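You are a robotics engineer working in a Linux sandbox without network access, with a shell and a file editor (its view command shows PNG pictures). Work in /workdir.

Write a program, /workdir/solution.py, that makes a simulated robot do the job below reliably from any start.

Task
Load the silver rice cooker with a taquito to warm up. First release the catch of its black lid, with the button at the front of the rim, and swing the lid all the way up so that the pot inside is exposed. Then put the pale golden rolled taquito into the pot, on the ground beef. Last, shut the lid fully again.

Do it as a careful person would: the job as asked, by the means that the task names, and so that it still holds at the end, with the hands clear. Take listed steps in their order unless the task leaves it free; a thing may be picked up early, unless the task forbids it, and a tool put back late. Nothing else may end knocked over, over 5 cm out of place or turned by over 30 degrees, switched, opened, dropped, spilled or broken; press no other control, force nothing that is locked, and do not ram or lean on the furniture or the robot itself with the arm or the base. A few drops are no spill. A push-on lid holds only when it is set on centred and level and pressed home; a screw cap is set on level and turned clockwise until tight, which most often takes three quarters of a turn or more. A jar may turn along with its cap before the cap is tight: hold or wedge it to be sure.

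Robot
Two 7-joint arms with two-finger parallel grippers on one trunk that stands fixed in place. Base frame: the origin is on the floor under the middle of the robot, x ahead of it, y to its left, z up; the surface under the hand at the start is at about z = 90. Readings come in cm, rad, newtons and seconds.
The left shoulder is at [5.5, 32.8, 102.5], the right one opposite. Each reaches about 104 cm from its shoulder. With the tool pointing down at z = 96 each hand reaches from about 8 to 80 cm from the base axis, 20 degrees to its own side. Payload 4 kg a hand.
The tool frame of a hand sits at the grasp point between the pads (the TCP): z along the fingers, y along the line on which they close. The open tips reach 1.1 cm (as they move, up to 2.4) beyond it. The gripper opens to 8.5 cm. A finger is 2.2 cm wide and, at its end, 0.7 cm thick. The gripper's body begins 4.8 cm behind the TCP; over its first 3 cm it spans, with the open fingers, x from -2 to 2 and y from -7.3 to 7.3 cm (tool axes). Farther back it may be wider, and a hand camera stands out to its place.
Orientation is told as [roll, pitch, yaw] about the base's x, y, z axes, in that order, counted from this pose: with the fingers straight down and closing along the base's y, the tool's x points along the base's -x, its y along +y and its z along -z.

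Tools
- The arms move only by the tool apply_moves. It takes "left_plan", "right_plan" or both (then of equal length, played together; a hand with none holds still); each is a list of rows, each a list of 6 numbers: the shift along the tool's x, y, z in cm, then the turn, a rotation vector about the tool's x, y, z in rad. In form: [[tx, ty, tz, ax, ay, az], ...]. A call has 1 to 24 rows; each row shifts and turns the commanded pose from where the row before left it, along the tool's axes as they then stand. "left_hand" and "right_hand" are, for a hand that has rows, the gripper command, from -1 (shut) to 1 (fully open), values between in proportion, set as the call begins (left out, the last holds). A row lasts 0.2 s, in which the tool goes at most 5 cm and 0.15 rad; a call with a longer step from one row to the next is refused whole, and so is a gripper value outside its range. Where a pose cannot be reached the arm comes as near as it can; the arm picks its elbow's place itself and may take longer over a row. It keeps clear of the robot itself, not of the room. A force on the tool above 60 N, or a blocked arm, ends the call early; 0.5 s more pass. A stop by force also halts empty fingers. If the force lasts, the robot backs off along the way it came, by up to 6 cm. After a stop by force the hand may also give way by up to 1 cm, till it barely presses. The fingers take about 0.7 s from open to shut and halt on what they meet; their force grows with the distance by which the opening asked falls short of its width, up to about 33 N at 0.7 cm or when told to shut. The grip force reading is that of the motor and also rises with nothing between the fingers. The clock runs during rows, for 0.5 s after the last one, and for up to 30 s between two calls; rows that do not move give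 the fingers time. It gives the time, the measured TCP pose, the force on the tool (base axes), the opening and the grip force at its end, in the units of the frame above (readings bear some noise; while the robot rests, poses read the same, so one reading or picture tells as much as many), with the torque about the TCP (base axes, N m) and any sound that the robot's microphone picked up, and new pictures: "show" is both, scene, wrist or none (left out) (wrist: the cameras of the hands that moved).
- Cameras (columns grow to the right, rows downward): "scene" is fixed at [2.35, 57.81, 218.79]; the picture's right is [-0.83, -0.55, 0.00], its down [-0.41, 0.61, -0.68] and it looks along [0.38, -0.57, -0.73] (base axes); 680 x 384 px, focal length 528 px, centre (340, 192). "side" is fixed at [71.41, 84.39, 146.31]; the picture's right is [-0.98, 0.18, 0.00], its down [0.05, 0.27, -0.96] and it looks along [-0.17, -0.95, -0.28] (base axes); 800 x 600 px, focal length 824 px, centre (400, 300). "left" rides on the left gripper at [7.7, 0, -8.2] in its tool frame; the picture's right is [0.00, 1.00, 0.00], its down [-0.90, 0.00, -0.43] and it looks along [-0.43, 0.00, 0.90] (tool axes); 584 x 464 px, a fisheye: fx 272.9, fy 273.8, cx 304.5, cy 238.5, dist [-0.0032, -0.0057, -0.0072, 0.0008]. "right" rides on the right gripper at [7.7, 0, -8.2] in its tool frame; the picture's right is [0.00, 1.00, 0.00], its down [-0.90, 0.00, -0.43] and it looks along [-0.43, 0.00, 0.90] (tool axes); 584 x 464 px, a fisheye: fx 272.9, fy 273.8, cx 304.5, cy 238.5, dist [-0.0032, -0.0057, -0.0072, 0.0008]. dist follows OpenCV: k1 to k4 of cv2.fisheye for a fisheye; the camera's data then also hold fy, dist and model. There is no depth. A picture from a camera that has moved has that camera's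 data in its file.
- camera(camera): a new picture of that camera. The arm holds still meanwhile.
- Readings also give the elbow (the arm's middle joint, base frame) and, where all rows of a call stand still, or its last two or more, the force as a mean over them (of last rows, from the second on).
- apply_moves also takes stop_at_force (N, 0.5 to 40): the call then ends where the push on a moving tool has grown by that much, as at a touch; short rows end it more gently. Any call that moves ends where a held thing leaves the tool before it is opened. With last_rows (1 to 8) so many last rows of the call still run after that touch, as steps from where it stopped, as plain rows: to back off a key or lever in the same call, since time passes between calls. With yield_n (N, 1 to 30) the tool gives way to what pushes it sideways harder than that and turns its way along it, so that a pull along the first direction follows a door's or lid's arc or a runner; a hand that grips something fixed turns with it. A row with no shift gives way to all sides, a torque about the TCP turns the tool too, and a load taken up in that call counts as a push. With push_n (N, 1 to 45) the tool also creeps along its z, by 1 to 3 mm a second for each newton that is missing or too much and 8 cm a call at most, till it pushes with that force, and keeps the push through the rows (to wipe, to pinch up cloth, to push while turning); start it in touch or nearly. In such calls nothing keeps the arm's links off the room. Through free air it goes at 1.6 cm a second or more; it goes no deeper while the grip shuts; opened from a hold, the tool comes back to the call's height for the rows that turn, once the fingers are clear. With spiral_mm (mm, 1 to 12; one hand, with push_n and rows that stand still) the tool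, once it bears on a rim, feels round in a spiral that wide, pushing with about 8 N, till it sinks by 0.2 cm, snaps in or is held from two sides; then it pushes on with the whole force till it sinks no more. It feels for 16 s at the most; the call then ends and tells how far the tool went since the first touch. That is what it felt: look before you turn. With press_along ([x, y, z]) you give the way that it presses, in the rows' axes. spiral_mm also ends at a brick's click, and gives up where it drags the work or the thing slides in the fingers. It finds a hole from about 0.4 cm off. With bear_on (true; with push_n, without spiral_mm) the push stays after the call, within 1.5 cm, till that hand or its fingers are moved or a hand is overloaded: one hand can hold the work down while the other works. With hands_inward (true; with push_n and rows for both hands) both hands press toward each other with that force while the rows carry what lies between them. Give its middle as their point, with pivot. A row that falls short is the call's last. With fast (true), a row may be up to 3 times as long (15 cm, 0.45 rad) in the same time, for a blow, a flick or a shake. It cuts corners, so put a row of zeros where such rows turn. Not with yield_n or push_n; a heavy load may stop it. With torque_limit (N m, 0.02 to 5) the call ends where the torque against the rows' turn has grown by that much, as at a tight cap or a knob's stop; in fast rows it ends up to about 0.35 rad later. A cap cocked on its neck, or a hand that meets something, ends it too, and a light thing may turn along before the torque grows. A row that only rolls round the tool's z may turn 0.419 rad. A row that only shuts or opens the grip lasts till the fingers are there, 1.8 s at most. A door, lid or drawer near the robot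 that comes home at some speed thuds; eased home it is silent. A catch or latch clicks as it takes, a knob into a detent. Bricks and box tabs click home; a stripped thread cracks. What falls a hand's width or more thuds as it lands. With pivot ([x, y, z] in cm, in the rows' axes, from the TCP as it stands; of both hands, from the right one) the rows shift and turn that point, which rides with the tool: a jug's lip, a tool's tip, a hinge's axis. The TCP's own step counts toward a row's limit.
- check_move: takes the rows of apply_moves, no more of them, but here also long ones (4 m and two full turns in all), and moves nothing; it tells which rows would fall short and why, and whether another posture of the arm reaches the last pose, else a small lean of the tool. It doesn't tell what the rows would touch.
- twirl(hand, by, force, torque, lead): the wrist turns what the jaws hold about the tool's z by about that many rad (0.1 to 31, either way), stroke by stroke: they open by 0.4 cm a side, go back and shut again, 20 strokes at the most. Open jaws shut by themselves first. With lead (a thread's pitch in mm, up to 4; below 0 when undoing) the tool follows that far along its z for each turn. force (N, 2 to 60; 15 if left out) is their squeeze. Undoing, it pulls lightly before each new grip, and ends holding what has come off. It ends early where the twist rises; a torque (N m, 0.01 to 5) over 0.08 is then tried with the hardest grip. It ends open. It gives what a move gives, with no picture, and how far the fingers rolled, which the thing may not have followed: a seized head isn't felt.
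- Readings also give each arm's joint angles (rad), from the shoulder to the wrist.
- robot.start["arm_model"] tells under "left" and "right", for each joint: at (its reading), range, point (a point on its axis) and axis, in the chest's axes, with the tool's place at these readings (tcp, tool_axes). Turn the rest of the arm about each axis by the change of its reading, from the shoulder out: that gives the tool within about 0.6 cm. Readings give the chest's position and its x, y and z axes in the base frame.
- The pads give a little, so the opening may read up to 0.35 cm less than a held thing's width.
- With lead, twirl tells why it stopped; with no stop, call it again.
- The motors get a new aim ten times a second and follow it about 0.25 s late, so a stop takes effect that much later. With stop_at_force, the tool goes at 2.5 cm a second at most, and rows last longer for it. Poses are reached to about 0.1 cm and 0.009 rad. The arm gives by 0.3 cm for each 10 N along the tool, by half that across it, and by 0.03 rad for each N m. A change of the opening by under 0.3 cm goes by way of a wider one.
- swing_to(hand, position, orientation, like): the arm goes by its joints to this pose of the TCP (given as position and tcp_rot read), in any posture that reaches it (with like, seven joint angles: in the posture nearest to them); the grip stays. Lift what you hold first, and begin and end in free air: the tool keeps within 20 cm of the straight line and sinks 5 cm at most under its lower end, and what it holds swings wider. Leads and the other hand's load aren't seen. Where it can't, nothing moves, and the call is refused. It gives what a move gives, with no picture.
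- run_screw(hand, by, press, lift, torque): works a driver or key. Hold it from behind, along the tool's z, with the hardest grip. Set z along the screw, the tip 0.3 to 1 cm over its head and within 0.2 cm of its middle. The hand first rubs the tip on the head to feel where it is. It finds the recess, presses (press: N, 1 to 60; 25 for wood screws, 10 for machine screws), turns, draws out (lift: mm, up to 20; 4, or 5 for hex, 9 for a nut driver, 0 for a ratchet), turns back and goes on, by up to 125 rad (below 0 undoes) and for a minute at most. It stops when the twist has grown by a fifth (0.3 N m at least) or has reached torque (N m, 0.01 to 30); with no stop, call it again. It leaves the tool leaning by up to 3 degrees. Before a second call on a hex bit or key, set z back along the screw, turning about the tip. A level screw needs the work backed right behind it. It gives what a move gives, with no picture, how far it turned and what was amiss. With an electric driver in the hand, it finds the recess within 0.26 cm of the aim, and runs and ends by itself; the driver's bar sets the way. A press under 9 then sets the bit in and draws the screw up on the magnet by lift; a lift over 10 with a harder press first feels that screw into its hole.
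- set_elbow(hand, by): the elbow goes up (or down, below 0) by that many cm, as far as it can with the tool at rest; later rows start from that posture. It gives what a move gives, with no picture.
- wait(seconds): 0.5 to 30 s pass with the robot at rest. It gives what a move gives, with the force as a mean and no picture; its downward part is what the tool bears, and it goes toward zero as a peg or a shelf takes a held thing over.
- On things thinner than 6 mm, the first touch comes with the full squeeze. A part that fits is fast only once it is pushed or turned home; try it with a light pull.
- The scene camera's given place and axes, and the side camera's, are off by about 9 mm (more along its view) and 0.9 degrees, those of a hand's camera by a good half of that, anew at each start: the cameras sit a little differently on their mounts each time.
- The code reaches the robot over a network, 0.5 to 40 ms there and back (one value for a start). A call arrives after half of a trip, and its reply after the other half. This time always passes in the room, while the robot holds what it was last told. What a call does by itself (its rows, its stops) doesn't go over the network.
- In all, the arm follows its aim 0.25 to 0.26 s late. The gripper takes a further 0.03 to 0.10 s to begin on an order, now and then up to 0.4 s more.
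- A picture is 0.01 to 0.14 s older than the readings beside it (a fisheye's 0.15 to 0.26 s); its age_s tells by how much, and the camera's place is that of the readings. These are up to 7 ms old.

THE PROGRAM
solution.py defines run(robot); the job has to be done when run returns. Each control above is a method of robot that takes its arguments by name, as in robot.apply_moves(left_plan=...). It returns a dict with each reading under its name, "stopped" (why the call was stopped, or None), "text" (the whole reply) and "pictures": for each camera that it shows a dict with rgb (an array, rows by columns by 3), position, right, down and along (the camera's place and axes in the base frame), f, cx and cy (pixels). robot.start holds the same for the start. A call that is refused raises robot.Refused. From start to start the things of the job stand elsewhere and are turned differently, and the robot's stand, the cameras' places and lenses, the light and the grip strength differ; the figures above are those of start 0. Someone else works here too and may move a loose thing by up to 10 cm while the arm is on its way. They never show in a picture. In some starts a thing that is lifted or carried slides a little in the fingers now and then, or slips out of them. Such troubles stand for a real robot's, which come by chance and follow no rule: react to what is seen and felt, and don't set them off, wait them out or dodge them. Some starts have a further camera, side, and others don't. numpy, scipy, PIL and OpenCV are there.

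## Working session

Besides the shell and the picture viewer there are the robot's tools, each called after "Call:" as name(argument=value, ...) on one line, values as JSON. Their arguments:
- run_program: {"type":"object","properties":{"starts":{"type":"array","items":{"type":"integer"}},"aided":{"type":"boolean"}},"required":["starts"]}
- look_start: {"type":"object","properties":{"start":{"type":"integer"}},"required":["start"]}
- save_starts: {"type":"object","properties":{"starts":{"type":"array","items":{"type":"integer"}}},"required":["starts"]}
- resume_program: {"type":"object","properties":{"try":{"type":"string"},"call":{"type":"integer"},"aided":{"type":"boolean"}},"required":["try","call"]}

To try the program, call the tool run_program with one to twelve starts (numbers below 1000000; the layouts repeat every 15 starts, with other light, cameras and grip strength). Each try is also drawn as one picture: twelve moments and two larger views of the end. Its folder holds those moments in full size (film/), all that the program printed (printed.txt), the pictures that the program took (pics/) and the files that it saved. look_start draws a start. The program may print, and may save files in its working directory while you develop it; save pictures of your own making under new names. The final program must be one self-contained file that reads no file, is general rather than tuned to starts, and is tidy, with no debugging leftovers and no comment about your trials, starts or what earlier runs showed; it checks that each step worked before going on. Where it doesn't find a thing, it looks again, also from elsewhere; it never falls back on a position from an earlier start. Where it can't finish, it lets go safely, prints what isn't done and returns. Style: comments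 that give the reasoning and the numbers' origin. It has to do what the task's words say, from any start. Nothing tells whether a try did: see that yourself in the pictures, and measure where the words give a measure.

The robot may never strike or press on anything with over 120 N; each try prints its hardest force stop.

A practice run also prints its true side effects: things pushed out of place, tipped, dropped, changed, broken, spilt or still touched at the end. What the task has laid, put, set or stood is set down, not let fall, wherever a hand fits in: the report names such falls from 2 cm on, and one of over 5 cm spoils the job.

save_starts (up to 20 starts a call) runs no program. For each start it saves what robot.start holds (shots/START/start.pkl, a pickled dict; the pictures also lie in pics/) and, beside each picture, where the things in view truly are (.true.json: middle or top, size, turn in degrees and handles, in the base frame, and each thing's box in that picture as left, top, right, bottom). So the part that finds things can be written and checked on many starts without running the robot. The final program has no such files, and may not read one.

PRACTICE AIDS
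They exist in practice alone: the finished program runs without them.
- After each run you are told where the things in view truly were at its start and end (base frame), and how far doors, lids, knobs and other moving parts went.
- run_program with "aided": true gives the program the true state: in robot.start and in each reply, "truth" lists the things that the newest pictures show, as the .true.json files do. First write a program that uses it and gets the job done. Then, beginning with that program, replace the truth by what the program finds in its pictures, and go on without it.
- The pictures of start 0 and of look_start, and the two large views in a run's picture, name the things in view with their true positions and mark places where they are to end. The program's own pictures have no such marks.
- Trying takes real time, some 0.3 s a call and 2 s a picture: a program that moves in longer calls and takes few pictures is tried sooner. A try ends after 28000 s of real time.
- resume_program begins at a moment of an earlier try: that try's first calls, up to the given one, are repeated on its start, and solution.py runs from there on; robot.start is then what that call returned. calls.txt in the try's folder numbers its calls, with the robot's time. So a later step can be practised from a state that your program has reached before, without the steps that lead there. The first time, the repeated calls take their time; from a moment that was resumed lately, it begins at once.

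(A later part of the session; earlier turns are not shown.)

View /workdir/runs/033_start1015/film.png

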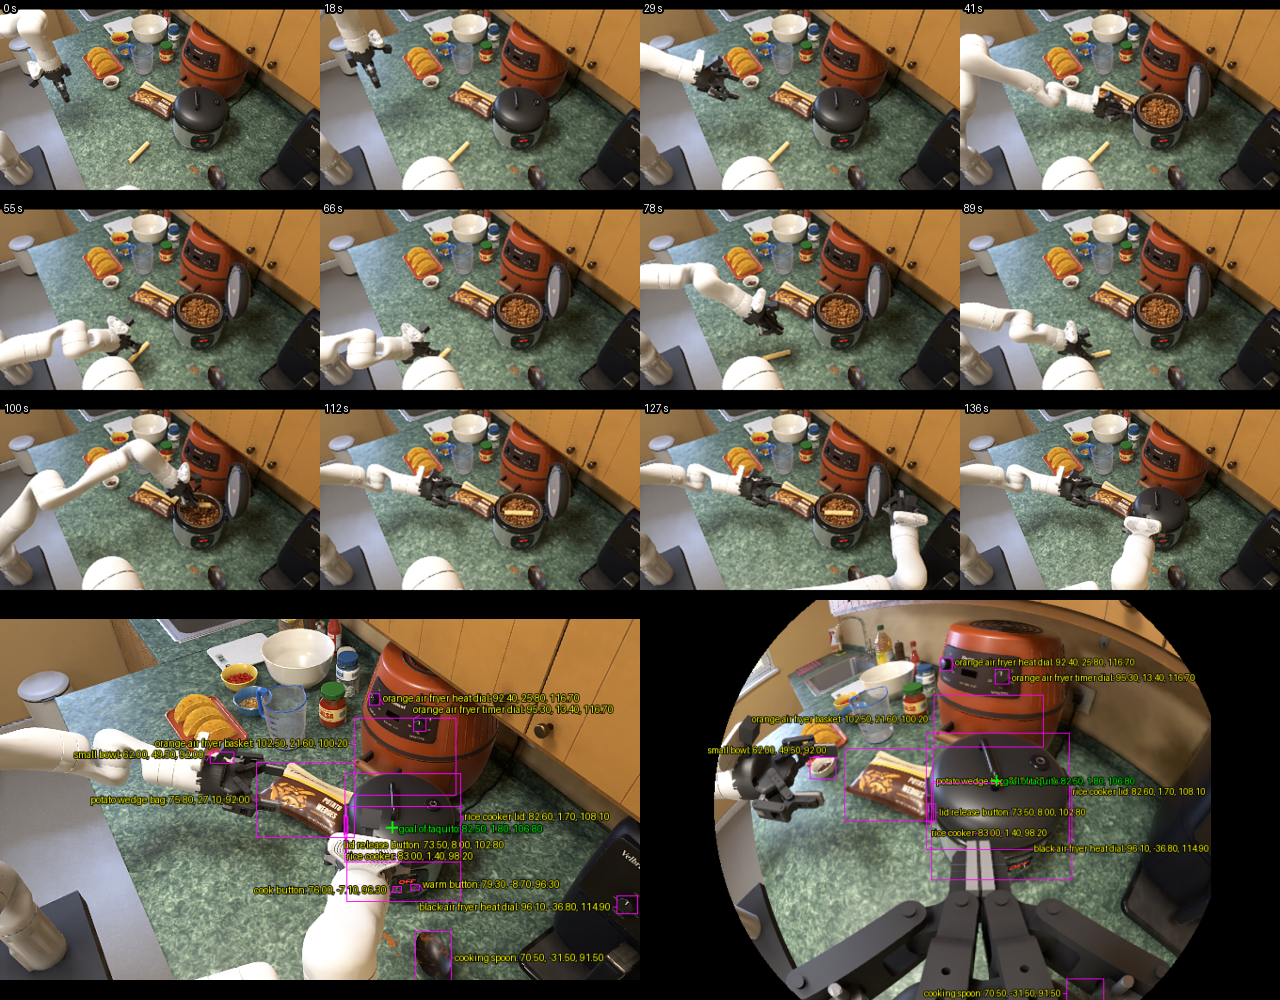

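View /workdir/runs/033_start1011/film.png

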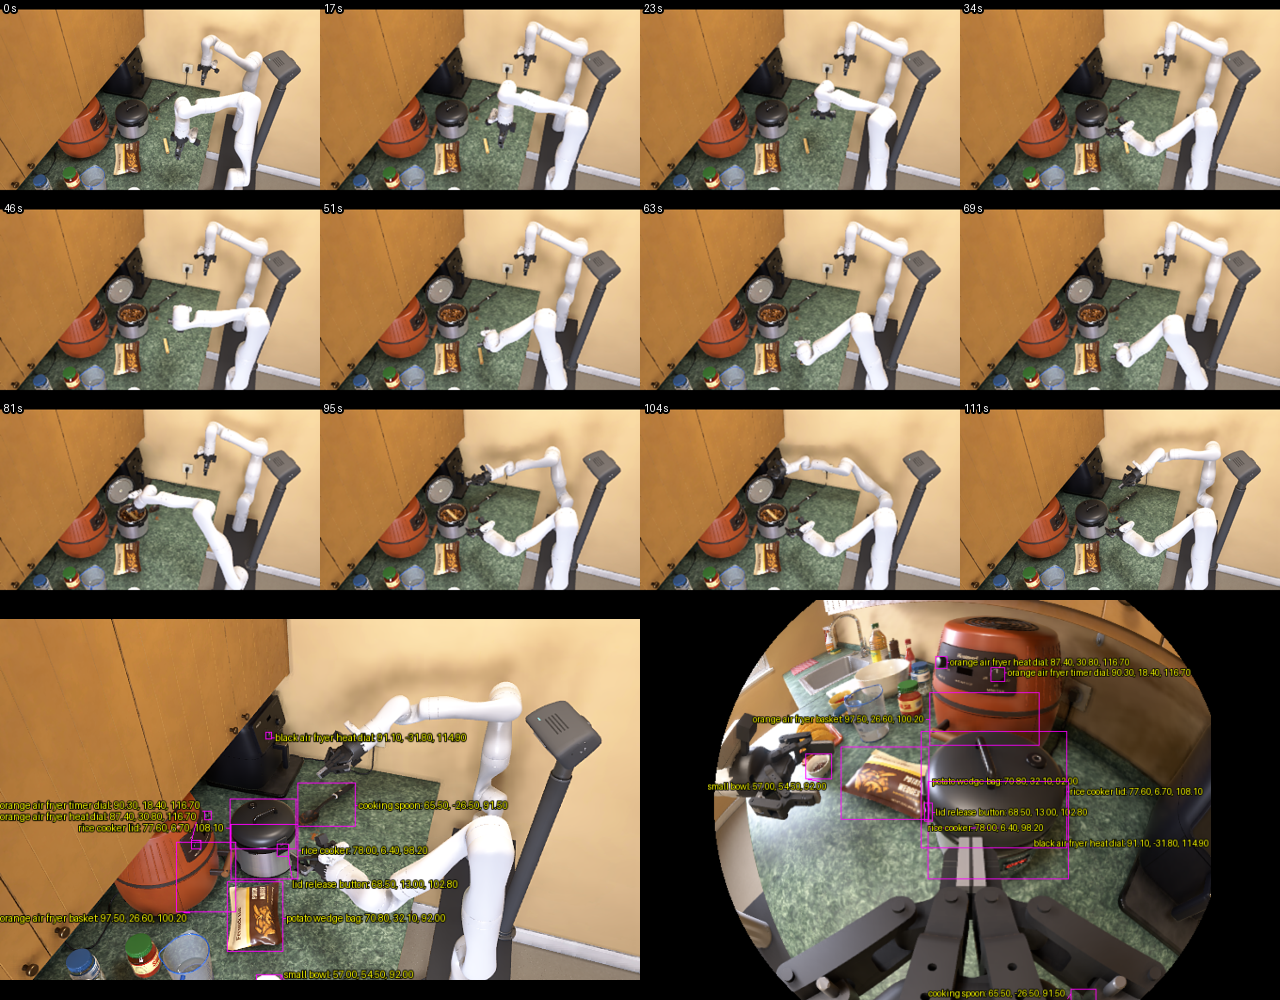

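View /workdir/runs/033_start1005/film.png

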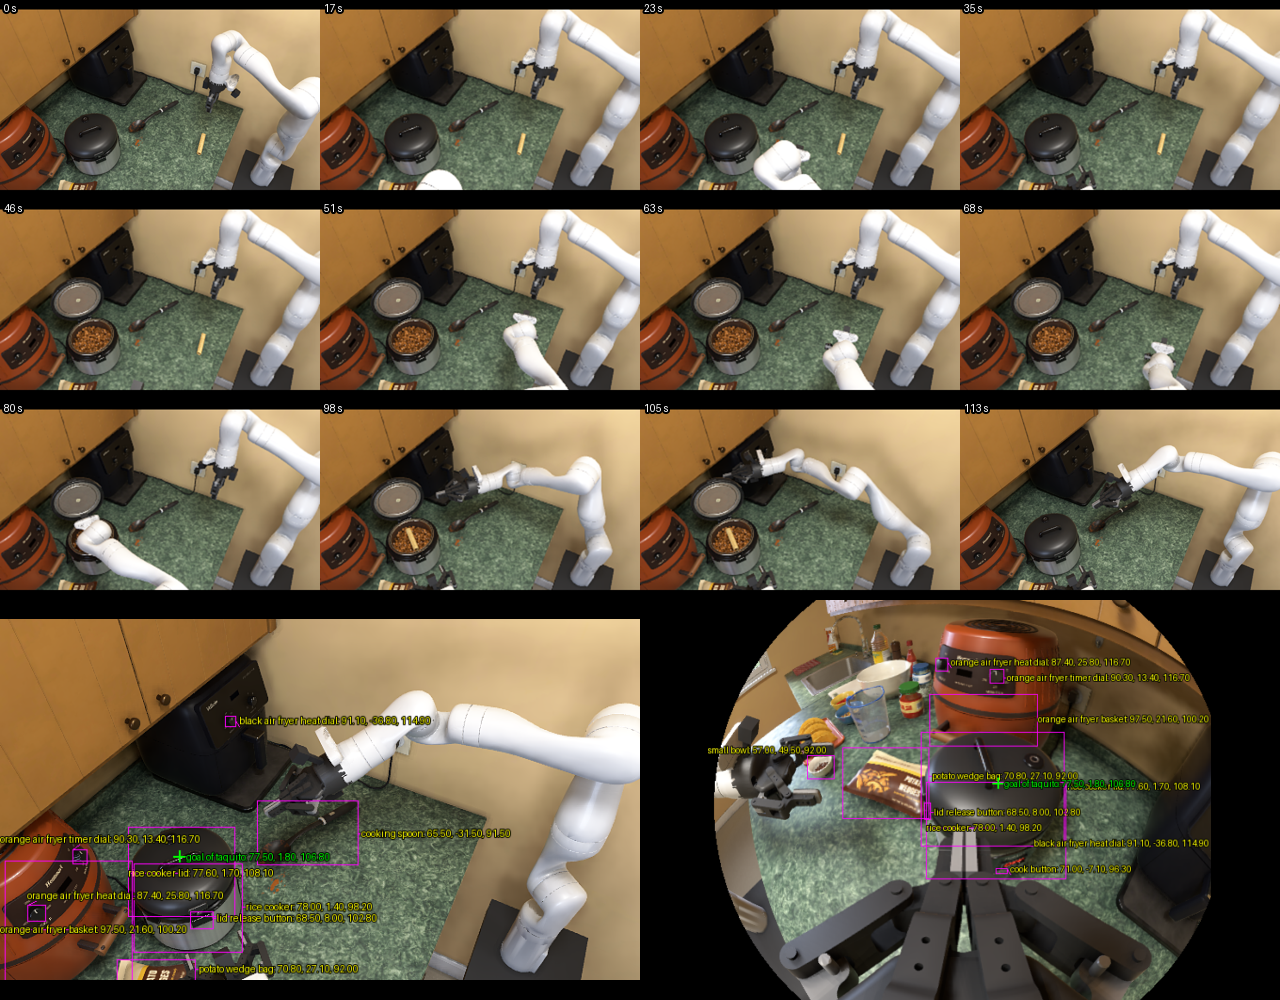

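```bash
cd /workdir; for s in 1006 1005 1011 1012 1015; do echo "== $s"; awk '{printf "%s:%s ", $2, substr($4,1,2)}' runs/033_start$s/calls.txt; echo; done; cmp solution.py runs/033_start1015/solution.py && echo "solution.py is the tested file"
```

```text
== 1006
8.8:sw 17.0:sw 18.6:ap 19.6:wa 19.6:ca 23.0:ap 24.0:wa 24.0:ca 25.3:ap 26.3:wa 26.4:ca 28.7:ap 29.7:wa 29.7:ca 31.5:ap 32.5:wa 32.5:ca 35.0:ap 36.0:wa 36.1:ca 37.6:ap 40.0:ap 41.0:ap 42.3:ap 43.3:wa 43.3:ca 45.9:ap 46.9:wa 47.0:ca 48.0:ch 50.3:ap 51.4:wa 51.4:ca 52.9:ap 53.9:wa 54.0:ca 54.0:ch 56.1:ap 58.8:ap 59.5:ap 61.0:ap 63.1:ap 64.9:ap 65.9:wa 65.9:ca 68.1:ap 69.0:ap 71.1:ap 72.8:ap 73.9:ap 75.0:ap 76.0:wa 76.0:ca 78.0:ap 79.0:wa 79.0:ca 81.5:ap 88.7:sw 89.4:ap 90.4:wa 90.4:ca 92.3:ap 95.8:ap 98.4:ap 100.5:ap 102.1:ap 102.8:ap 103.8:wa 103.8:ca 
== 1005
8.4:sw 16.7:sw 18.4:ap 19.4:wa 19.4:ca 22.7:ap 23.7:wa 23.7:ca 25.1:ap 26.1:wa 26.2:ca 28.5:ap 29.5:wa 29.5:ca 31.3:ap 32.3:wa 32.3:ca 34.9:ap 35.9:wa 35.9:ca 37.4:ap 39.9:ap 40.9:ap 42.2:ap 43.2:wa 43.2:ca 45.9:ap 47.0:wa 47.0:ca 47.8:ch 51.0:ap 52.0:wa 52.0:ca 52.9:ap 53.9:wa 54.0:ca 54.9:ap 57.4:ap 58.4:wa 58.4:ca 59.4:ch 61.7:ap 62.7:wa 62.7:ca 63.9:ap 64.9:wa 64.9:ca 64.9:ch 65.6:ap 68.0:ap 68.8:ap 70.3:ap 71.4:ap 73.5:ap 74.5:wa 74.5:ca 76.5:ap 77.3:ap 78.2:ap 80.2:ap 81.9:ap 82.8:ap 84.0:ap 85.1:wa 85.1:ca 88.3:ap 89.3:wa 89.3:ca 90.9:ap 97.8:sw 98.5:ap 99.6:wa 99.6:ca 101.4:ap 104.9:ap 107.5:ap 109.6:ap 111.1:ap 111.8:ap 112.8:wa 112.8:ca 
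== 1011
8.3:sw 16.6:sw 18.3:ap 19.3:wa 19.3:ca 22.6:ap 23.6:wa 23.6:ca 24.9:ap 25.9:wa 25.9:ca 28.3:ap 29.3:wa 29.3:ca 31.0:ap 32.0:wa 32.0:ca 34.4:ap 35.4:wa 35.4:ca 36.8:ap 39.1:ap 40.0:ap 41.5:ap 42.5:wa 42.5:ca 44.9:ap 45.9:wa 45.9:ca 46.6:ch 48.3:ap 49.3:wa 49.3:ca 50.3:ap 51.3:wa 51.3:ca 52.2:ap 55.1:ap 56.1:wa 56.1:ca 57.1:ch 60.1:ap 61.1:wa 61.1:ca 62.0:ap 63.0:wa 63.0:ca 63.1:ch 63.8:ap 66.2:ap 66.9:ap 68.8:ap 69.7:ap 72.0:ap 73.0:wa 73.0:ca 75.2:ap 75.9:ap 78.4:ap 79.9:ap 80.8:ap 81.8:ap 82.8:wa 82.8:ca 85.5:ap 86.5:wa 86.5:ca 88.1:ap 95.1:sw 95.8:ap 96.8:wa 96.8:ca 99.4:ap 103.7:ap 106.2:ap 108.2:ap 109.8:ap 110.5:ap 111.5:wa 111.5:ca 
== 1012
8.8:sw 17.0:sw 18.7:ap 19.7:wa 19.8:ca 23.1:ap 24.2:wa 24.2:ca 25.6:ap 26.6:wa 26.6:ca 29.0:ap 30.0:wa 30.1:ca 31.9:ap 33.0:wa 33.0:ca 35.6:ap 36.7:wa 36.7:ca 38.3:ap 41.0:ap 41.9:ap 43.3:ap 44.3:wa 44.4:ca 47.0:ap 48.0:wa 48.1:ca 52.2:ap 53.2:wa 53.2:ca 54.5:ch 57.6:ap 58.7:wa 58.7:ca 59.7:ap 60.7:wa 60.8:ca 60.9:ch 61.6:ap 64.4:ap 65.1:ap 66.7:ap 67.6:ap 71.2:ap 72.2:wa 72.3:ca 74.5:ap 75.4:ap 77.5:ap 79.3:ap 80.4:ap 82.2:ap 83.2:wa 83.2:ca 85.2:ap 86.2:wa 86.3:ca 88.0:ap 94.8:sw 96.3:ap 97.4:wa 97.4:ca 99.3:ap 102.9:ap 105.4:ap 107.6:ap 109.2:ap 109.9:ap 111.0:wa 111.0:ca 
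== 1015
9.4:sw 17.5:sw 19.2:ap 20.2:wa 20.2:ca 23.6:ap 24.6:wa 24.6:ca 25.9:ap 27.0:wa 27.0:ca 29.3:ap 30.3:wa 30.3:ca 32.1:ap 33.1:wa 33.2:ca 35.7:ap 36.7:wa 36.7:ca 38.1:ap 40.8:ap 41.7:ap 43.2:ap 44.2:wa 44.2:ca 47.7:ap 48.7:wa 48.7:ca 49.8:ch 55.0:ap 56.0:wa 56.0:ca 57.0:ap 58.0:wa 58.0:ca 59.7:ap 61.5:ap 62.5:wa 62.5:ca 63.6:ch 65.4:ap 66.5:wa 66.5:ca 67.4:ap 68.5:wa 68.5:ca 68.5:ch 69.2:ap 71.7:ap 72.4:ap 74.0:ap 74.9:ap 77.7:ap 78.7:wa 79.4:ap 82.0:ap 83.0:wa 83.0:ca 83.7:ch 85.6:ap 86.6:wa 86.7:ca 87.8:ap 88.8:wa 88.8:ca 88.8:ch 89.6:ap 92.1:ap 92.9:ap 94.9:ap 95.9:ap 97.1:ap 98.1:wa 98.1:ca 100.2:ap 101.0:ap 103.5:ap 105.0:ap 106.0:ap 107.3:ap 108.3:wa 108.3:ca 110.6:ap 111.6:wa 111.6:ca 113.2:ap 120.0:sw 120.7:ap 121.7:wa 121.7:ca 123.5:ap 127.0:ap 129.5:ap 131.6:ap 133.8:ap 134.6:ap 135.6:wa 135.6:ca 
solution.py is the tested file
```

Call:
run_program(starts=[1017,1018,1019,20532,31873,47324,58209,66601,73458,81215,90007,123460], aided=false)

```text
start 1017: the program ran to its end; ended at 120 s after 86 calls; force stops 0; side effects: none; picture: runs/034_start1017/film.png
truly, at the start (base frame, cm): rice cooker lid middle [72.6, 11.7, 108.1], turned to 1.2 degrees (shut 0.0, open 91.0); taquito middle [37.1, 11.7, 90.9], turned -82.0 degrees; black air fryer plug middle [49.0, -48.8, 106.2], turned -180.0 degrees; cooking spoon middle [60.5, -21.5, 91.5], turned 68.0 degrees; lid release button middle [63.5, 18.0, 102.8], slid to -0.0 (shut 0.0, open 0.4); potato wedge bag middle [65.8, 37.1, 92.0]; small bowl middle [52.0, 59.5, 92.0], turned -90.0 degrees; rice cooker middle [73.0, 11.4, 98.2], turned -124.0 degrees
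truly, at the end (base frame, cm): rice cooker lid middle [72.6, 11.7, 108.1], turned to 1.2 degrees (shut 0.0, open 91.0); taquito middle [72.1, 11.7, 103.5], turned -35.0 degrees; lid release button middle [63.5, 18.0, 102.8], slid to -0.0 (shut 0.0, open 0.4); potato wedge bag middle [65.8, 37.1, 92.0]; cook button middle [66.0, 2.9, 96.3], slid to -0.0 (shut 0.0, open 0.2); rice cooker middle [73.0, 11.4, 98.2], turned -124.0 degrees; orange air fryer heat dial middle [82.4, 35.8, 116.7], turned to 0.0 degrees (shut 0.0, open 240.0); orange air fryer timer dial middle [85.3, 23.4, 116.7], turned to 0.0 degrees (shut 0.0, open 240.0); orange air fryer basket middle [92.5, 31.6, 100.2], turned -77.0 degrees; small bowl middle [52.0, 59.5, 92.0], turned -90.0 degrees; cooking spoon middle [60.5, -21.5, 91.5], turned 68.0 degrees; black air fryer heat dial middle [86.1, -26.8, 114.9], turned to 0.0 degrees (shut 0.0, open 240.0)
truly, parts that move: rice cooker lid turns from 0 (shut) to 91 (open) degrees: 1.2 at the start, -0 to 91 on the way, 1.2 at the end; lid release button slides from 0 (shut) to 4 (open) mm: -0 at the start, -0 to 3.1 on the way, -0 at the end; orange air fryer timer dial turns from 0 (shut) to 240 (open) degrees: 0 at the start, 0 to 0 on the way, 0 at the end; orange air fryer heat dial turns from 0 (shut) to 240 (open) degrees: 0 at the start, 0 to 0 on the way, 0 at the end; cook button slides from 0 (shut) to 2 (open) mm: -0 at the start, -0 to -0 on the way, -0 at the end; warm button slides from 0 (shut) to 2 (open) mm: -0 at the start, -0 to -0 on the way, -0 at the end; black air fryer heat dial turns from 0 (shut) to 240 (open) degrees: 0 at the start, 0 to 0 on the way, 0 at the end; black air fryer timer dial turns from 0 (shut) to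 240 (open) degrees: 0 at the start, 0 to 0 on the way, 0 at the end
Done: the taquito was laid on the beef and the lid is shut.

start 1018: the program ran to its end; ended at 112 s after 75 calls; force stops 0; side effects: none; picture: runs/034_start1018/film.png
truly, at the start (base frame, cm): rice cooker lid middle [82.6, 6.7, 108.1], turned to 1.2 degrees (shut 0.0, open 91.0); taquito middle [39.5, -12.6, 90.9], turned -168.0 degrees; black air fryer plug middle [59.0, -53.8, 106.2], turned -180.0 degrees; cooking spoon middle [70.5, -26.5, 91.5], turned 68.0 degrees; small bowl middle [62.0, 54.5, 92.0], turned -90.0 degrees; packet drawer middle [49.6, -33.9, 74.2], slid to 0.0 (shut 0.0, open 34.0); lid release button middle [73.5, 13.0, 102.8], slid to -0.0 (shut 0.0, open 0.4); potato wedge bag middle [75.8, 32.1, 92.0]
truly, at the end (base frame, cm): rice cooker lid middle [82.6, 6.7, 108.1], turned to 1.2 degrees (shut 0.0, open 91.0); taquito middle [84.6, 10.0, 95.0], turned 146.0 degrees; lid release button middle [73.5, 13.0, 102.8], slid to -0.0 (shut 0.0, open 0.4); potato wedge bag middle [75.8, 32.1, 92.0]; cook button middle [76.0, -2.1, 96.3], slid to -0.0 (shut 0.0, open 0.2); rice cooker middle [83.0, 6.4, 98.2], turned -124.0 degrees; orange air fryer heat dial middle [92.4, 30.8, 116.7], turned to 0.0 degrees (shut 0.0, open 240.0); orange air fryer timer dial middle [95.3, 18.4, 116.7], turned to 0.0 degrees (shut 0.0, open 240.0); cooking spoon middle [70.5, -26.5, 91.5], turned 68.0 degrees; small bowl middle [62.0, 54.5, 92.0], turned -90.0 degrees; orange air fryer basket middle [102.5, 26.6, 100.2], turned -77.0 degrees; black air fryer heat dial middle [96.1, -31.8, 114.9], turned to 0.0 degrees (shut 0.0, open 240.0)
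truly, parts that move: rice cooker lid turns from 0 (shut) to 91 (open) degrees: 1.2 at the start, -0 to 91 on the way, 1.2 at the end; packet drawer slides from 0 (shut) to 340 (open) mm: 0 at the start, 0 to 0 on the way, 0 at the end; lid release button slides from 0 (shut) to 4 (open) mm: -0 at the start, -0 to 3 on the way, -0 at the end; cook button slides from 0 (shut) to 2 (open) mm: -0 at the start, -0 to -0 on the way, -0 at the end; warm button slides from 0 (shut) to 2 (open) mm: -0 at the start, -0 to -0 on the way, -0 at the end; orange air fryer heat dial turns from 0 (shut) to 240 (open) degrees: 0 at the start, 0 to 0 on the way, 0 at the end; orange air fryer timer dial turns from 0 (shut) to 240 (open) degrees: 0 at the start, 0 to 0 on the way, 0 at the end; black air fryer heat dial turns from 0 (shut) to 240 (open) degrees: 0 at the start, 0 to 0 on the way, 0 at the end
The taquito was laid in the pot and the lid is shut, but it wasn't seen there: it may have sunk under the beef.

start 1019: the program ran to its end; ended at 108 s after 71 calls; force stops 0; side effects: none; picture: runs/034_start1019/film.png
truly, at the start (base frame, cm): rice cooker lid middle [77.6, 1.7, 108.1], turned to 1.2 degrees (shut 0.0, open 91.0); taquito middle [42.6, -11.7, 90.9], turned 44.0 degrees; black air fryer plug middle [54.0, -58.8, 106.2], turned -180.0 degrees; small bowl middle [57.0, 49.5, 92.0], turned -90.0 degrees; cooking spoon middle [65.5, -31.5, 91.5], turned 68.0 degrees; potato wedge bag middle [70.8, 27.1, 92.0]; lid release button middle [68.5, 8.0, 102.8], slid to -0.0 (shut 0.0, open 0.4); taco shell middle [60.2, 62.3, 93.2], turned 4.0 degrees
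truly, at the end (base frame, cm): rice cooker lid middle [77.6, 1.7, 108.1], turned to 1.2 degrees (shut 0.0, open 91.0); taquito middle [77.2, 1.7, 103.5], turned 146.0 degrees; lid release button middle [68.5, 8.0, 102.8], slid to -0.0 (shut 0.0, open 0.4); potato wedge bag middle [70.8, 27.1, 92.0]; cook button middle [71.0, -7.1, 96.3], slid to -0.0 (shut 0.0, open 0.2); rice cooker middle [78.0, 1.4, 98.2], turned -124.0 degrees; orange air fryer heat dial middle [87.4, 25.8, 116.7], turned to 0.0 degrees (shut 0.0, open 240.0); orange air fryer timer dial middle [90.3, 13.4, 116.7], turned to 0.0 degrees (shut 0.0, open 240.0); orange air fryer basket middle [97.5, 21.6, 100.2], turned -77.0 degrees; small bowl middle [57.0, 49.5, 92.0], turned -90.0 degrees; cooking spoon middle [65.5, -31.5, 91.5], turned 68.0 degrees; black air fryer heat dial middle [91.1, -36.8, 114.9], turned to 0.0 degrees (shut 0.0, open 240.0)
truly, parts that move: rice cooker lid turns from 0 (shut) to 91 (open) degrees: 1.2 at the start, -0 to 91 on the way, 1.2 at the end; lid release button slides from 0 (shut) to 4 (open) mm: -0 at the start, -0 to 3 on the way, -0 at the end; cook button slides from 0 (shut) to 2 (open) mm: -0 at the start, -0 to -0 on the way, -0 at the end; orange air fryer heat dial turns from 0 (shut) to 240 (open) degrees: 0 at the start, 0 to 0 on the way, 0 at the end; orange air fryer timer dial turns from 0 (shut) to 240 (open) degrees: 0 at the start, 0 to 0 on the way, 0 at the end; black air fryer heat dial turns from 0 (shut) to 240 (open) degrees: 0 at the start, 0 to 0 on the way, 0 at the end; black air fryer timer dial turns from 0 (shut) to 240 (open) degrees: 0 at the start, 0 to 0 on the way, 0 at the end
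Done: the taquito was laid on the beef and the lid is shut.

start 20532: the program ran to its end; ended at 101 s after 69 calls; force stops 0; side effects: none; picture: runs/034_start20532/film.png
truly, at the start (base frame, cm): rice cooker lid middle [72.6, 11.7, 108.1], turned to 1.2 degrees (shut 0.0, open 91.0); taquito middle [37.1, 11.7, 90.9], turned -82.0 degrees; black air fryer plug middle [49.0, -48.8, 106.2], turned -180.0 degrees; cooking spoon middle [60.5, -21.5, 91.5], turned 68.0 degrees; lid release button middle [63.5, 18.0, 102.8], slid to -0.0 (shut 0.0, open 0.4); potato wedge bag middle [65.8, 37.1, 92.0]; small bowl middle [52.0, 59.5, 92.0], turned -90.0 degrees; rice cooker middle [73.0, 11.4, 98.2], turned -124.0 degrees
truly, at the end (base frame, cm): rice cooker lid middle [72.6, 11.7, 108.1], turned to 1.2 degrees (shut 0.0, open 91.0); taquito middle [72.0, 11.8, 103.5], turned -34.0 degrees; lid release button middle [63.5, 18.0, 102.8], slid to -0.0 (shut 0.0, open 0.4); potato wedge bag middle [65.8, 37.1, 92.0]; rice cooker middle [73.0, 11.4, 98.2], turned -124.0 degrees; orange air fryer heat dial middle [82.4, 35.8, 116.7], turned to 0.0 degrees (shut 0.0, open 240.0); orange air fryer timer dial middle [85.3, 23.4, 116.7], turned to 0.0 degrees (shut 0.0, open 240.0); orange air fryer basket middle [92.5, 31.6, 100.2], turned -77.0 degrees; small bowl middle [52.0, 59.5, 92.0], turned -90.0 degrees; cooking spoon middle [60.5, -21.5, 91.5], turned 68.0 degrees; black air fryer heat dial middle [86.1, -26.8, 114.9], turned to 0.0 degrees (shut 0.0, open 240.0)
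truly, parts that move: rice cooker lid turns from 0 (shut) to 91 (open) degrees: 1.2 at the start, -0 to 91 on the way, 1.2 at the end; lid release button slides from 0 (shut) to 4 (open) mm: -0 at the start, -0 to 3.1 on the way, -0 at the end; orange air fryer timer dial turns from 0 (shut) to 240 (open) degrees: 0 at the start, 0 to 0 on the way, 0 at the end; orange air fryer heat dial turns from 0 (shut) to 240 (open) degrees: 0 at the start, 0 to 0 on the way, 0 at the end; cook button slides from 0 (shut) to 2 (open) mm: -0 at the start, -0 to -0 on the way, -0 at the end; warm button slides from 0 (shut) to 2 (open) mm: -0 at the start, -0 to -0 on the way, -0 at the end; black air fryer heat dial turns from 0 (shut) to 240 (open) degrees: 0 at the start, 0 to 0 on the way, 0 at the end; black air fryer timer dial turns from 0 (shut) to 240 (open) degrees: 0 at the start, 0 to 0 on the way, 0 at the end
Done: the taquito was laid on the beef and the lid is shut.

start 31873: the program ran to its end; ended at 138 s after 99 calls; force stops 0; side effects: none; picture: runs/034_start31873/film.png
truly, at the start (base frame, cm): rice cooker lid middle [82.6, 6.7, 108.1], turned to 1.2 degrees (shut 0.0, open 91.0); taquito middle [39.5, -12.6, 90.9], turned -168.0 degrees; black air fryer plug middle [59.0, -53.8, 106.2], turned -180.0 degrees; cooking spoon middle [70.5, -26.5, 91.5], turned 68.0 degrees; small bowl middle [62.0, 54.5, 92.0], turned -90.0 degrees; lid release button middle [73.5, 13.0, 102.8], slid to -0.0 (shut 0.0, open 0.4); potato wedge bag middle [75.8, 32.1, 92.0]
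truly, at the end (base frame, cm): rice cooker lid middle [82.6, 6.7, 108.1], turned to 1.2 degrees (shut 0.0, open 91.0); taquito middle [82.0, 6.8, 103.5], turned 146.0 degrees; lid release button middle [73.5, 13.0, 102.8], slid to -0.0 (shut 0.0, open 0.4); potato wedge bag middle [75.8, 32.1, 92.0]; cook button middle [76.0, -2.1, 96.3], slid to -0.0 (shut 0.0, open 0.2); rice cooker middle [83.0, 6.4, 98.2], turned -124.0 degrees; orange air fryer heat dial middle [92.4, 30.8, 116.7], turned to 0.0 degrees (shut 0.0, open 240.0); orange air fryer timer dial middle [95.3, 18.4, 116.7], turned to 0.0 degrees (shut 0.0, open 240.0); cooking spoon middle [70.5, -26.5, 91.5], turned 68.0 degrees; orange air fryer basket middle [102.5, 26.6, 100.2], turned -77.0 degrees; small bowl middle [62.0, 54.5, 92.0], turned -90.0 degrees; black air fryer heat dial middle [96.1, -31.8, 114.9], turned to 0.0 degrees (shut 0.0, open 240.0)
truly, parts that move: rice cooker lid turns from 0 (shut) to 91 (open) degrees: 1.2 at the start, -0 to 91 on the way, 1.2 at the end; lid release button slides from 0 (shut) to 4 (open) mm: -0 at the start, -0 to 3 on the way, -0 at the end; cook button slides from 0 (shut) to 2 (open) mm: -0 at the start, -0 to -0 on the way, -0 at the end; warm button slides from 0 (shut) to 2 (open) mm: -0 at the start, -0 to -0 on the way, -0 at the end; orange air fryer heat dial turns from 0 (shut) to 240 (open) degrees: 0 at the start, 0 to 0 on the way, 0 at the end; orange air fryer timer dial turns from 0 (shut) to 240 (open) degrees: 0 at the start, 0 to 0 on the way, 0 at the end; black air fryer heat dial turns from 0 (shut) to 240 (open) degrees: 0 at the start, 0 to 0 on the way, 0 at the end; black air fryer timer dial turns from 0 (shut) to 240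 (open) degrees: 0 at the start, 0 to 0 on the way, 0 at the end
Looking for it again: the taquito slipped out of the fingers.
Done: the taquito was laid on the beef and the lid is shut.

start 47324: the program ran to its end; ended at 104 s after 69 calls; force stops 0; side effects: none; picture: runs/034_start47324/film.png
truly, at the start (base frame, cm): rice cooker lid middle [77.6, 1.7, 108.1], turned to 1.2 degrees (shut 0.0, open 91.0); taquito middle [42.6, -11.7, 90.9], turned 44.0 degrees; black air fryer plug middle [54.0, -58.8, 106.2], turned -180.0 degrees; small bowl middle [57.0, 49.5, 92.0], turned -90.0 degrees; cooking spoon middle [65.5, -31.5, 91.5], turned 68.0 degrees; potato wedge bag middle [70.8, 27.1, 92.0]; lid release button middle [68.5, 8.0, 102.8], slid to -0.0 (shut 0.0, open 0.4); taco shell middle [60.2, 62.3, 93.2], turned 4.0 degrees
truly, at the end (base frame, cm): rice cooker lid middle [77.6, 1.7, 108.1], turned to 1.2 degrees (shut 0.0, open 91.0); taquito middle [77.2, 1.7, 103.5], turned 145.0 degrees; lid release button middle [68.5, 8.0, 102.8], slid to -0.0 (shut 0.0, open 0.4); potato wedge bag middle [70.8, 27.1, 92.0]; rice cooker middle [78.0, 1.4, 98.2], turned -124.0 degrees; orange air fryer heat dial middle [87.4, 25.8, 116.7], turned to 0.0 degrees (shut 0.0, open 240.0); orange air fryer timer dial middle [90.3, 13.4, 116.7], turned to 0.0 degrees (shut 0.0, open 240.0); cooking spoon middle [65.5, -31.5, 91.5], turned 68.0 degrees; orange air fryer basket middle [97.5, 21.6, 100.2], turned -77.0 degrees; small bowl middle [57.0, 49.5, 92.0], turned -90.0 degrees; black air fryer heat dial middle [91.1, -36.8, 114.9], turned to 0.0 degrees (shut 0.0, open 240.0)
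truly, parts that move: rice cooker lid turns from 0 (shut) to 91 (open) degrees: 1.2 at the start, -0 to 91 on the way, 1.2 at the end; lid release button slides from 0 (shut) to 4 (open) mm: -0 at the start, -0 to 3 on the way, -0 at the end; cook button slides from 0 (shut) to 2 (open) mm: -0 at the start, -0 to -0 on the way, -0 at the end; orange air fryer heat dial turns from 0 (shut) to 240 (open) degrees: 0 at the start, 0 to 0 on the way, 0 at the end; orange air fryer timer dial turns from 0 (shut) to 240 (open) degrees: 0 at the start, 0 to 0 on the way, 0 at the end; black air fryer heat dial turns from 0 (shut) to 240 (open) degrees: 0 at the start, 0 to 0 on the way, 0 at the end; black air fryer timer dial turns from 0 (shut) to 240 (open) degrees: 0 at the start, 0 to 0 on the way, 0 at the end
Done: the taquito was laid on the beef and the lid is shut.

start 58209: the program ran to its end; ended at 101 s after 69 calls; force stops 0; side effects: none; picture: runs/034_start58209/film.png
truly, at the start (base frame, cm): rice cooker lid middle [72.6, 11.7, 108.1], turned to 1.2 degrees (shut 0.0, open 91.0); taquito middle [27.1, -0.4, 90.9], turned 106.0 degrees; black air fryer plug middle [49.0, -48.8, 106.2], turned -180.0 degrees; cooking spoon middle [60.5, -21.5, 91.5], turned 68.0 degrees; lid release button middle [63.5, 18.0, 102.8], slid to -0.0 (shut 0.0, open 0.4); potato wedge bag middle [65.8, 37.1, 92.0]; black air fryer timer dial middle [86.1, -36.8, 114.9], turned to 0.0 degrees (shut 0.0, open 240.0); small bowl middle [52.0, 59.5, 92.0], turned -90.0 degrees; black air fryer heat dial middle [86.1, -26.8, 114.9], turned to 0.0 degrees (shut 0.0, open 240.0); black air fryer cord middle [78.6, -48.2, 91.7]; packet drawer middle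 [39.6, -28.9, 74.2], slid to 0.0 (shut 0.0, open 34.0); cook button middle [66.0, 2.9, 96.3], slid to -0.0 (shut 0.0, open 0.2); warm button middle [69.3, 1.3, 96.3], slid to -0.0 (shut 0.0, open 0.2); linen drawer middle [39.6, 13.4, 74.2], slid to 0.0 (shut 0.0, open 34.0); black air fryer basket middle [96.4, -31.8, 101.7], turned -90.0 degrees; rice cooker middle [73.0, 11.4, 98.2], turned -124.0 degrees
truly, at the end (base frame, cm): rice cooker lid middle [72.6, 11.7, 108.1], turned to 1.2 degrees (shut 0.0, open 91.0); taquito middle [72.0, 11.7, 103.4], turned 145.0 degrees; lid release button middle [63.5, 18.0, 102.8], slid to -0.0 (shut 0.0, open 0.4); potato wedge bag middle [65.8, 37.1, 92.0]; rice cooker middle [73.0, 11.4, 98.2], turned -124.0 degrees; orange air fryer heat dial middle [82.4, 35.8, 116.7], turned to 0.0 degrees (shut 0.0, open 240.0); orange air fryer timer dial middle [85.3, 23.4, 116.7], turned to 0.0 degrees (shut 0.0, open 240.0); cooking spoon middle [60.5, -21.5, 91.5], turned 68.0 degrees; orange air fryer basket middle [92.5, 31.6, 100.2], turned -77.0 degrees; small bowl middle [52.0, 59.5, 92.0], turned -90.0 degrees; black air fryer heat dial middle [86.1, -26.8, 114.9], turned to 0.0 degrees (shut 0.0, open 240.0); linen drawer middle [39.6, 13.4, 74.2], slid to 0.0 (shut 0.0, open 34.0)
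truly, parts that move: rice cooker lid turns from 0 (shut) to 91 (open) degrees: 1.2 at the start, -0 to 91 on the way, 1.2 at the end; lid release button slides from 0 (shut) to 4 (open) mm: -0 at the start, -0 to 3 on the way, -0 at the end; black air fryer timer dial turns from 0 (shut) to 240 (open) degrees: 0 at the start, 0 to 0 on the way, 0 at the end; black air fryer heat dial turns from 0 (shut) to 240 (open) degrees: 0 at the start, 0 to 0 on the way, 0 at the end; packet drawer slides from 0 (shut) to 340 (open) mm: 0 at the start, 0 to 0 on the way, 0 at the end; cook button slides from 0 (shut) to 2 (open) mm: -0 at the start, -0 to -0 on the way, -0 at the end; warm button slides from 0 (shut) to 2 (open) mm: -0 at the start, -0 to -0 on the way, -0 at the end; linen drawer slides from 0 (shut) to 340 (open) mm: 0 at the start, 0 to 0 on the way, 0 at the end
Done: the taquito was laid on the beef and the lid is shut.

start 66601: the program ran to its end; ended at 101 s after 69 calls; force stops 0; side effects: none; picture: runs/034_start66601/film.png
truly, at the start (base frame, cm): rice cooker lid middle [72.6, 6.7, 108.1], turned to 1.2 degrees (shut 0.0, open 91.0); taquito middle [30.9, -1.4, 90.9], turned -47.0 degrees; inner pot middle [72.5, 6.8, 99.8], turned -124.0 degrees; black air fryer plug middle [49.0, -53.8, 106.2], turned -180.0 degrees; cooking spoon middle [60.5, -26.5, 91.5], turned 68.0 degrees; small bowl middle [52.0, 54.5, 92.0], turned -90.0 degrees; lid release button middle [63.5, 13.0, 102.8], slid to -0.0 (shut 0.0, open 0.4); potato wedge bag middle [65.8, 32.1, 92.0]; packet drawer middle [39.6, -33.9, 74.2], slid to 0.0 (shut 0.0, open 34.0); taco shell middle [55.2, 67.3, 93.2], turned 4.0 degrees
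truly, at the end (base frame, cm): rice cooker lid middle [72.6, 6.7, 108.1], turned to 1.2 degrees (shut 0.0, open 91.0); taquito middle [72.4, 6.6, 103.4], turned -34.0 degrees; inner pot middle [72.5, 6.8, 99.8], turned -124.0 degrees; lid release button middle [63.5, 13.0, 102.8], slid to -0.0 (shut 0.0, open 0.4); potato wedge bag middle [65.8, 32.1, 92.0]; rice cooker middle [73.0, 6.4, 98.2], turned -124.0 degrees; orange air fryer heat dial middle [82.4, 30.8, 116.7], turned to 0.0 degrees (shut 0.0, open 240.0); orange air fryer timer dial middle [85.3, 18.4, 116.7], turned to 0.0 degrees (shut 0.0, open 240.0); small bowl middle [52.0, 54.5, 92.0], turned -90.0 degrees; orange air fryer basket middle [92.5, 26.6, 100.2], turned -77.0 degrees; cooking spoon middle [60.5, -26.5, 91.5], turned 68.0 degrees; black air fryer heat dial middle [86.1, -31.8, 114.9], turned to 0.0 degrees (shut 0.0, open 240.0)
truly, parts that move: rice cooker lid turns from 0 (shut) to 91 (open) degrees: 1.2 at the start, -0 to 91 on the way, 1.2 at the end; lid release button slides from 0 (shut) to 4 (open) mm: -0 at the start, -0 to 3.1 on the way, -0 at the end; packet drawer slides from 0 (shut) to 340 (open) mm: 0 at the start, 0 to 0 on the way, 0 at the end; orange air fryer heat dial turns from 0 (shut) to 240 (open) degrees: 0 at the start, 0 to 0 on the way, 0 at the end; orange air fryer timer dial turns from 0 (shut) to 240 (open) degrees: 0 at the start, 0 to 0 on the way, 0 at the end; cook button slides from 0 (shut) to 2 (open) mm: -0 at the start, -0 to -0 on the way, -0 at the end; warm button slides from 0 (shut) to 2 (open) mm: -0 at the start, -0 to -0 on the way, -0 at the end; black air fryer heat dial turns from 0 (shut) to 240 (open) degrees: 0 at the start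, 0 to 0 on the way, 0 at the end
Done: the taquito was laid on the beef and the lid is shut.

start 73458: the program ran to its end; ended at 126 s after 88 calls; force stops 0; side effects: none; picture: runs/034_start73458/film.png
truly, at the start (base frame, cm): rice cooker lid middle [72.6, 6.7, 108.1], turned to 1.2 degrees (shut 0.0, open 91.0); taquito middle [43.0, 17.0, 90.9], turned 68.0 degrees; black air fryer plug middle [49.0, -53.8, 106.2], turned -180.0 degrees; cooking spoon middle [60.5, -26.5, 91.5], turned 68.0 degrees; small bowl middle [52.0, 54.5, 92.0], turned -90.0 degrees; lid release button middle [63.5, 13.0, 102.8], slid to -0.0 (shut 0.0, open 0.4); potato wedge bag middle [65.8, 32.1, 92.0]; taco shell middle [55.2, 67.3, 93.2], turned 4.0 degrees
truly, at the end (base frame, cm): rice cooker lid middle [72.6, 6.7, 108.1], turned to 1.2 degrees (shut 0.0, open 91.0); taquito middle [72.2, 6.7, 103.4], turned 145.0 degrees; lid release button middle [63.5, 13.0, 102.8], slid to -0.0 (shut 0.0, open 0.4); potato wedge bag middle [65.8, 32.1, 92.0]; rice cooker middle [73.0, 6.4, 98.2], turned -124.0 degrees; orange air fryer heat dial middle [82.4, 30.8, 116.7], turned to 0.0 degrees (shut 0.0, open 240.0); orange air fryer timer dial middle [85.3, 18.4, 116.7], turned to 0.0 degrees (shut 0.0, open 240.0); orange air fryer basket middle [92.5, 26.6, 100.2], turned -77.0 degrees; small bowl middle [52.0, 54.5, 92.0], turned -90.0 degrees; cooking spoon middle [60.5, -26.5, 91.5], turned 68.0 degrees; black air fryer heat dial middle [86.1, -31.8, 114.9], turned to 0.0 degrees (shut 0.0, open 240.0)
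truly, parts that move: rice cooker lid turns from 0 (shut) to 91 (open) degrees: 1.2 at the start, -0 to 91 on the way, 1.2 at the end; lid release button slides from 0 (shut) to 4 (open) mm: -0 at the start, -0 to 3.1 on the way, -0 at the end; orange air fryer heat dial turns from 0 (shut) to 240 (open) degrees: 0 at the start, 0 to 0 on the way, 0 at the end; orange air fryer timer dial turns from 0 (shut) to 240 (open) degrees: 0 at the start, 0 to 0 on the way, 0 at the end; cook button slides from 0 (shut) to 2 (open) mm: -0 at the start, -0 to -0 on the way, -0 at the end; black air fryer heat dial turns from 0 (shut) to 240 (open) degrees: 0 at the start, 0 to 0 on the way, 0 at the end; black air fryer timer dial turns from 0 (shut) to 240 (open) degrees: 0 at the start, 0 to 0 on the way, 0 at the end
Looking for it again: the taquito slipped out of the fingers.
Done: the taquito was laid on the beef and the lid is shut.

start 81215: the program ran to its end; ended at 59 s after 33 calls; force stops 0; side effects: pressed on the robot itself with the arm or base; picture: runs/034_start81215/film.png
truly, at the start (base frame, cm): rice cooker lid middle [77.6, 6.7, 108.1], turned to 1.2 degrees (shut 0.0, open 91.0); taquito middle [39.7, 5.4, 90.9], turned 17.0 degrees; black air fryer plug middle [54.0, -53.8, 106.2], turned -180.0 degrees; cooking spoon middle [65.5, -26.5, 91.5], turned 68.0 degrees; small bowl middle [57.0, 54.5, 92.0], turned -90.0 degrees; lid release button middle [68.5, 13.0, 102.8], slid to -0.0 (shut 0.0, open 0.4); packet drawer middle [44.6, -33.9, 74.2], slid to 0.0 (shut 0.0, open 34.0); potato wedge bag middle [70.8, 32.1, 92.0]
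truly, at the end (base frame, cm): rice cooker lid middle [88.5, -0.7, 116.6], turned to 91.0 degrees (shut 0.0, open 91.0); taquito middle [39.7, 5.4, 90.9], turned 17.0 degrees; inner pot middle [77.5, 6.8, 99.8], turned -124.0 degrees; black air fryer plug middle [54.0, -53.8, 106.2], turned -180.0 degrees; lid release button middle [68.5, 13.0, 102.8], slid to -0.0 (shut 0.0, open 0.4)
truly, parts that move: rice cooker lid turns from 0 (shut) to 91 (open) degrees: 1.2 at the start, 1.2 to 91 on the way, 91 at the end; lid release button slides from 0 (shut) to 4 (open) mm: -0 at the start, -0 to 3 on the way, -0 at the end; packet drawer slides from 0 (shut) to 340 (open) mm: 0 at the start, 0 to 0 on the way, 0 at the end; linen drawer slides from 0 (shut) to 340 (open) mm: 0 at the start, 0 to 0 on the way, 0 at the end; cook button slides from 0 (shut) to 2 (open) mm: -0 at the start, -0 to -0 on the way, -0 at the end; warm button slides from 0 (shut) to 2 (open) mm: -0 at the start, -0 to -0 on the way, -0 at the end; orange air fryer heat dial turns from 0 (shut) to 240 (open) degrees: 0 at the start, 0 to 0 on the way, 0 at the end; orange air fryer timer dial turns from 0 (shut) to 240 (open) degrees: 0 at the start, 0 to 0 on the way, 0 at the end
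Gave up: the left arm was stopped: stopped in row 9 (left hand): the arm was blocked (forearm on the robot's body); the commanded pose is now the measured one. Not done: lay the taquito on the beef, shut the lid.

start 90007: the program ran to its end; ended at 108 s after 72 calls; force stops 0; side effects: none; picture: runs/034_start90007/film.png
truly, at the start (base frame, cm): rice cooker lid middle [82.6, 6.7, 108.1], turned to 1.2 degrees (shut 0.0, open 91.0); taquito middle [54.3, 15.5, 90.9], turned 70.0 degrees; black air fryer plug middle [59.0, -53.8, 106.2], turned -180.0 degrees; cooking spoon middle [70.5, -26.5, 91.5], turned 68.0 degrees; packet drawer middle [49.6, -33.9, 74.2], slid to 0.0 (shut 0.0, open 34.0); lid release button middle [73.5, 13.0, 102.8], slid to -0.0 (shut 0.0, open 0.4); potato wedge bag middle [75.8, 32.1, 92.0]
truly, at the end (base frame, cm): rice cooker lid middle [82.6, 6.7, 108.1], turned to 1.2 degrees (shut 0.0, open 91.0); taquito middle [81.9, 6.8, 103.5], turned -35.0 degrees; lid release button middle [73.5, 13.0, 102.8], slid to -0.0 (shut 0.0, open 0.4); potato wedge bag middle [75.8, 32.1, 92.0]; cook button middle [76.0, -2.1, 96.3], slid to -0.0 (shut 0.0, open 0.2); rice cooker middle [83.0, 6.4, 98.2], turned -124.0 degrees; orange air fryer heat dial middle [92.4, 30.8, 116.7], turned to 0.0 degrees (shut 0.0, open 240.0); orange air fryer timer dial middle [95.3, 18.4, 116.7], turned to 0.0 degrees (shut 0.0, open 240.0); orange air fryer basket middle [102.5, 26.6, 100.2], turned -77.0 degrees; small bowl middle [62.0, 54.5, 92.0], turned -90.0 degrees; cooking spoon middle [70.5, -26.5, 91.5], turned 68.0 degrees; black air fryer heat dial middle [96.1, -31.8, 114.9], turned to 0.0 degrees (shut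 0.0, open 240.0); linen drawer middle [49.6, 8.4, 74.2], slid to 0.0 (shut 0.0, open 34.0)
truly, parts that move: rice cooker lid turns from 0 (shut) to 91 (open) degrees: 1.2 at the start, -0 to 91 on the way, 1.2 at the end; packet drawer slides from 0 (shut) to 340 (open) mm: 0 at the start, 0 to 0 on the way, 0 at the end; lid release button slides from 0 (shut) to 4 (open) mm: -0 at the start, -0 to 3.1 on the way, -0 at the end; linen drawer slides from 0 (shut) to 340 (open) mm: 0 at the start, 0 to 0 on the way, 0 at the end; cook button slides from 0 (shut) to 2 (open) mm: -0 at the start, -0 to -0 on the way, -0 at the end; warm button slides from 0 (shut) to 2 (open) mm: -0 at the start, -0 to -0 on the way, -0 at the end; orange air fryer heat dial turns from 0 (shut) to 240 (open) degrees: 0 at the start, 0 to 0 on the way, 0 at the end; orange air fryer timer dial turns from 0 (shut) to 240 (open) degrees: 0 at the start, 0 to 0 on the way, 0 at the end
Done: the taquito was laid on the beef and the lid is shut.

start 123460: the program ran to its end; ended at 105 s after 70 calls; force stops 0; side effects: none; picture: runs/034_start123460/film.png
truly, at the start (base frame, cm): rice cooker lid middle [82.6, 1.7, 108.1], turned to 1.2 degrees (shut 0.0, open 91.0); taquito middle [54.8, 5.7, 90.9], turned -161.0 degrees; inner pot middle [82.5, 1.8, 99.8], turned -124.0 degrees; black air fryer plug middle [59.0, -58.8, 106.2], turned -180.0 degrees; small bowl middle [62.0, 49.5, 92.0], turned -90.0 degrees; cooking spoon middle [70.5, -31.5, 91.5], turned 68.0 degrees; packet drawer middle [49.6, -38.9, 74.2], slid to 0.0 (shut 0.0, open 34.0); potato wedge bag middle [75.8, 27.1, 92.0]; taco shell middle [65.2, 62.3, 93.2], turned 4.0 degrees
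truly, at the end (base frame, cm): rice cooker lid middle [82.6, 1.7, 108.1], turned to 1.2 degrees (shut 0.0, open 91.0); taquito middle [82.1, 1.7, 103.4], turned 145.0 degrees; lid release button middle [73.5, 8.0, 102.8], slid to -0.0 (shut 0.0, open 0.4); potato wedge bag middle [75.8, 27.1, 92.0]; cook button middle [76.0, -7.1, 96.3], slid to -0.0 (shut 0.0, open 0.2); rice cooker middle [83.0, 1.4, 98.2], turned -124.0 degrees; orange air fryer heat dial middle [92.4, 25.8, 116.7], turned to 0.0 degrees (shut 0.0, open 240.0); orange air fryer timer dial middle [95.3, 13.4, 116.7], turned to 0.0 degrees (shut 0.0, open 240.0); small bowl middle [62.0, 49.5, 92.0], turned -90.0 degrees; orange air fryer basket middle [102.5, 21.6, 100.2], turned -77.0 degrees; cooking spoon middle [70.5, -31.5, 91.5], turned 68.0 degrees; black air fryer heat dial middle [96.1, -36.8, 114.9], turned to 0.0 degrees (shut 0.0, open 240.0); linen drawer middle [49.6, 3.4, 74.2], slid to 0.0 (shut 0.0, open 34.0)
truly, parts that move: rice cooker lid turns from 0 (shut) to 91 (open) degrees: 1.2 at the start, -0 to 91 on the way, 1.2 at the end; packet drawer slides from 0 (shut) to 340 (open) mm: 0 at the start, 0 to 0 on the way, 0 at the end; lid release button slides from 0 (shut) to 4 (open) mm: -0 at the start, -0 to 3.2 on the way, -0 at the end; linen drawer slides from 0 (shut) to 340 (open) mm: 0 at the start, 0 to 0 on the way, 0 at the end; cook button slides from 0 (shut) to 2 (open) mm: -0 at the start, -0 to -0 on the way, -0 at the end; orange air fryer heat dial turns from 0 (shut) to 240 (open) degrees: 0 at the start, 0 to 0 on the way, 0 at the end; orange air fryer timer dial turns from 0 (shut) to 240 (open) degrees: 0 at the start, 0 to 0 on the way, 0 at the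 end; warm button slides from 0 (shut) to 2 (open) mm: -0 at the start, -0 to -0 on the way, -0 at the end
Done: the taquito was laid on the beef and the lid is shut.
```

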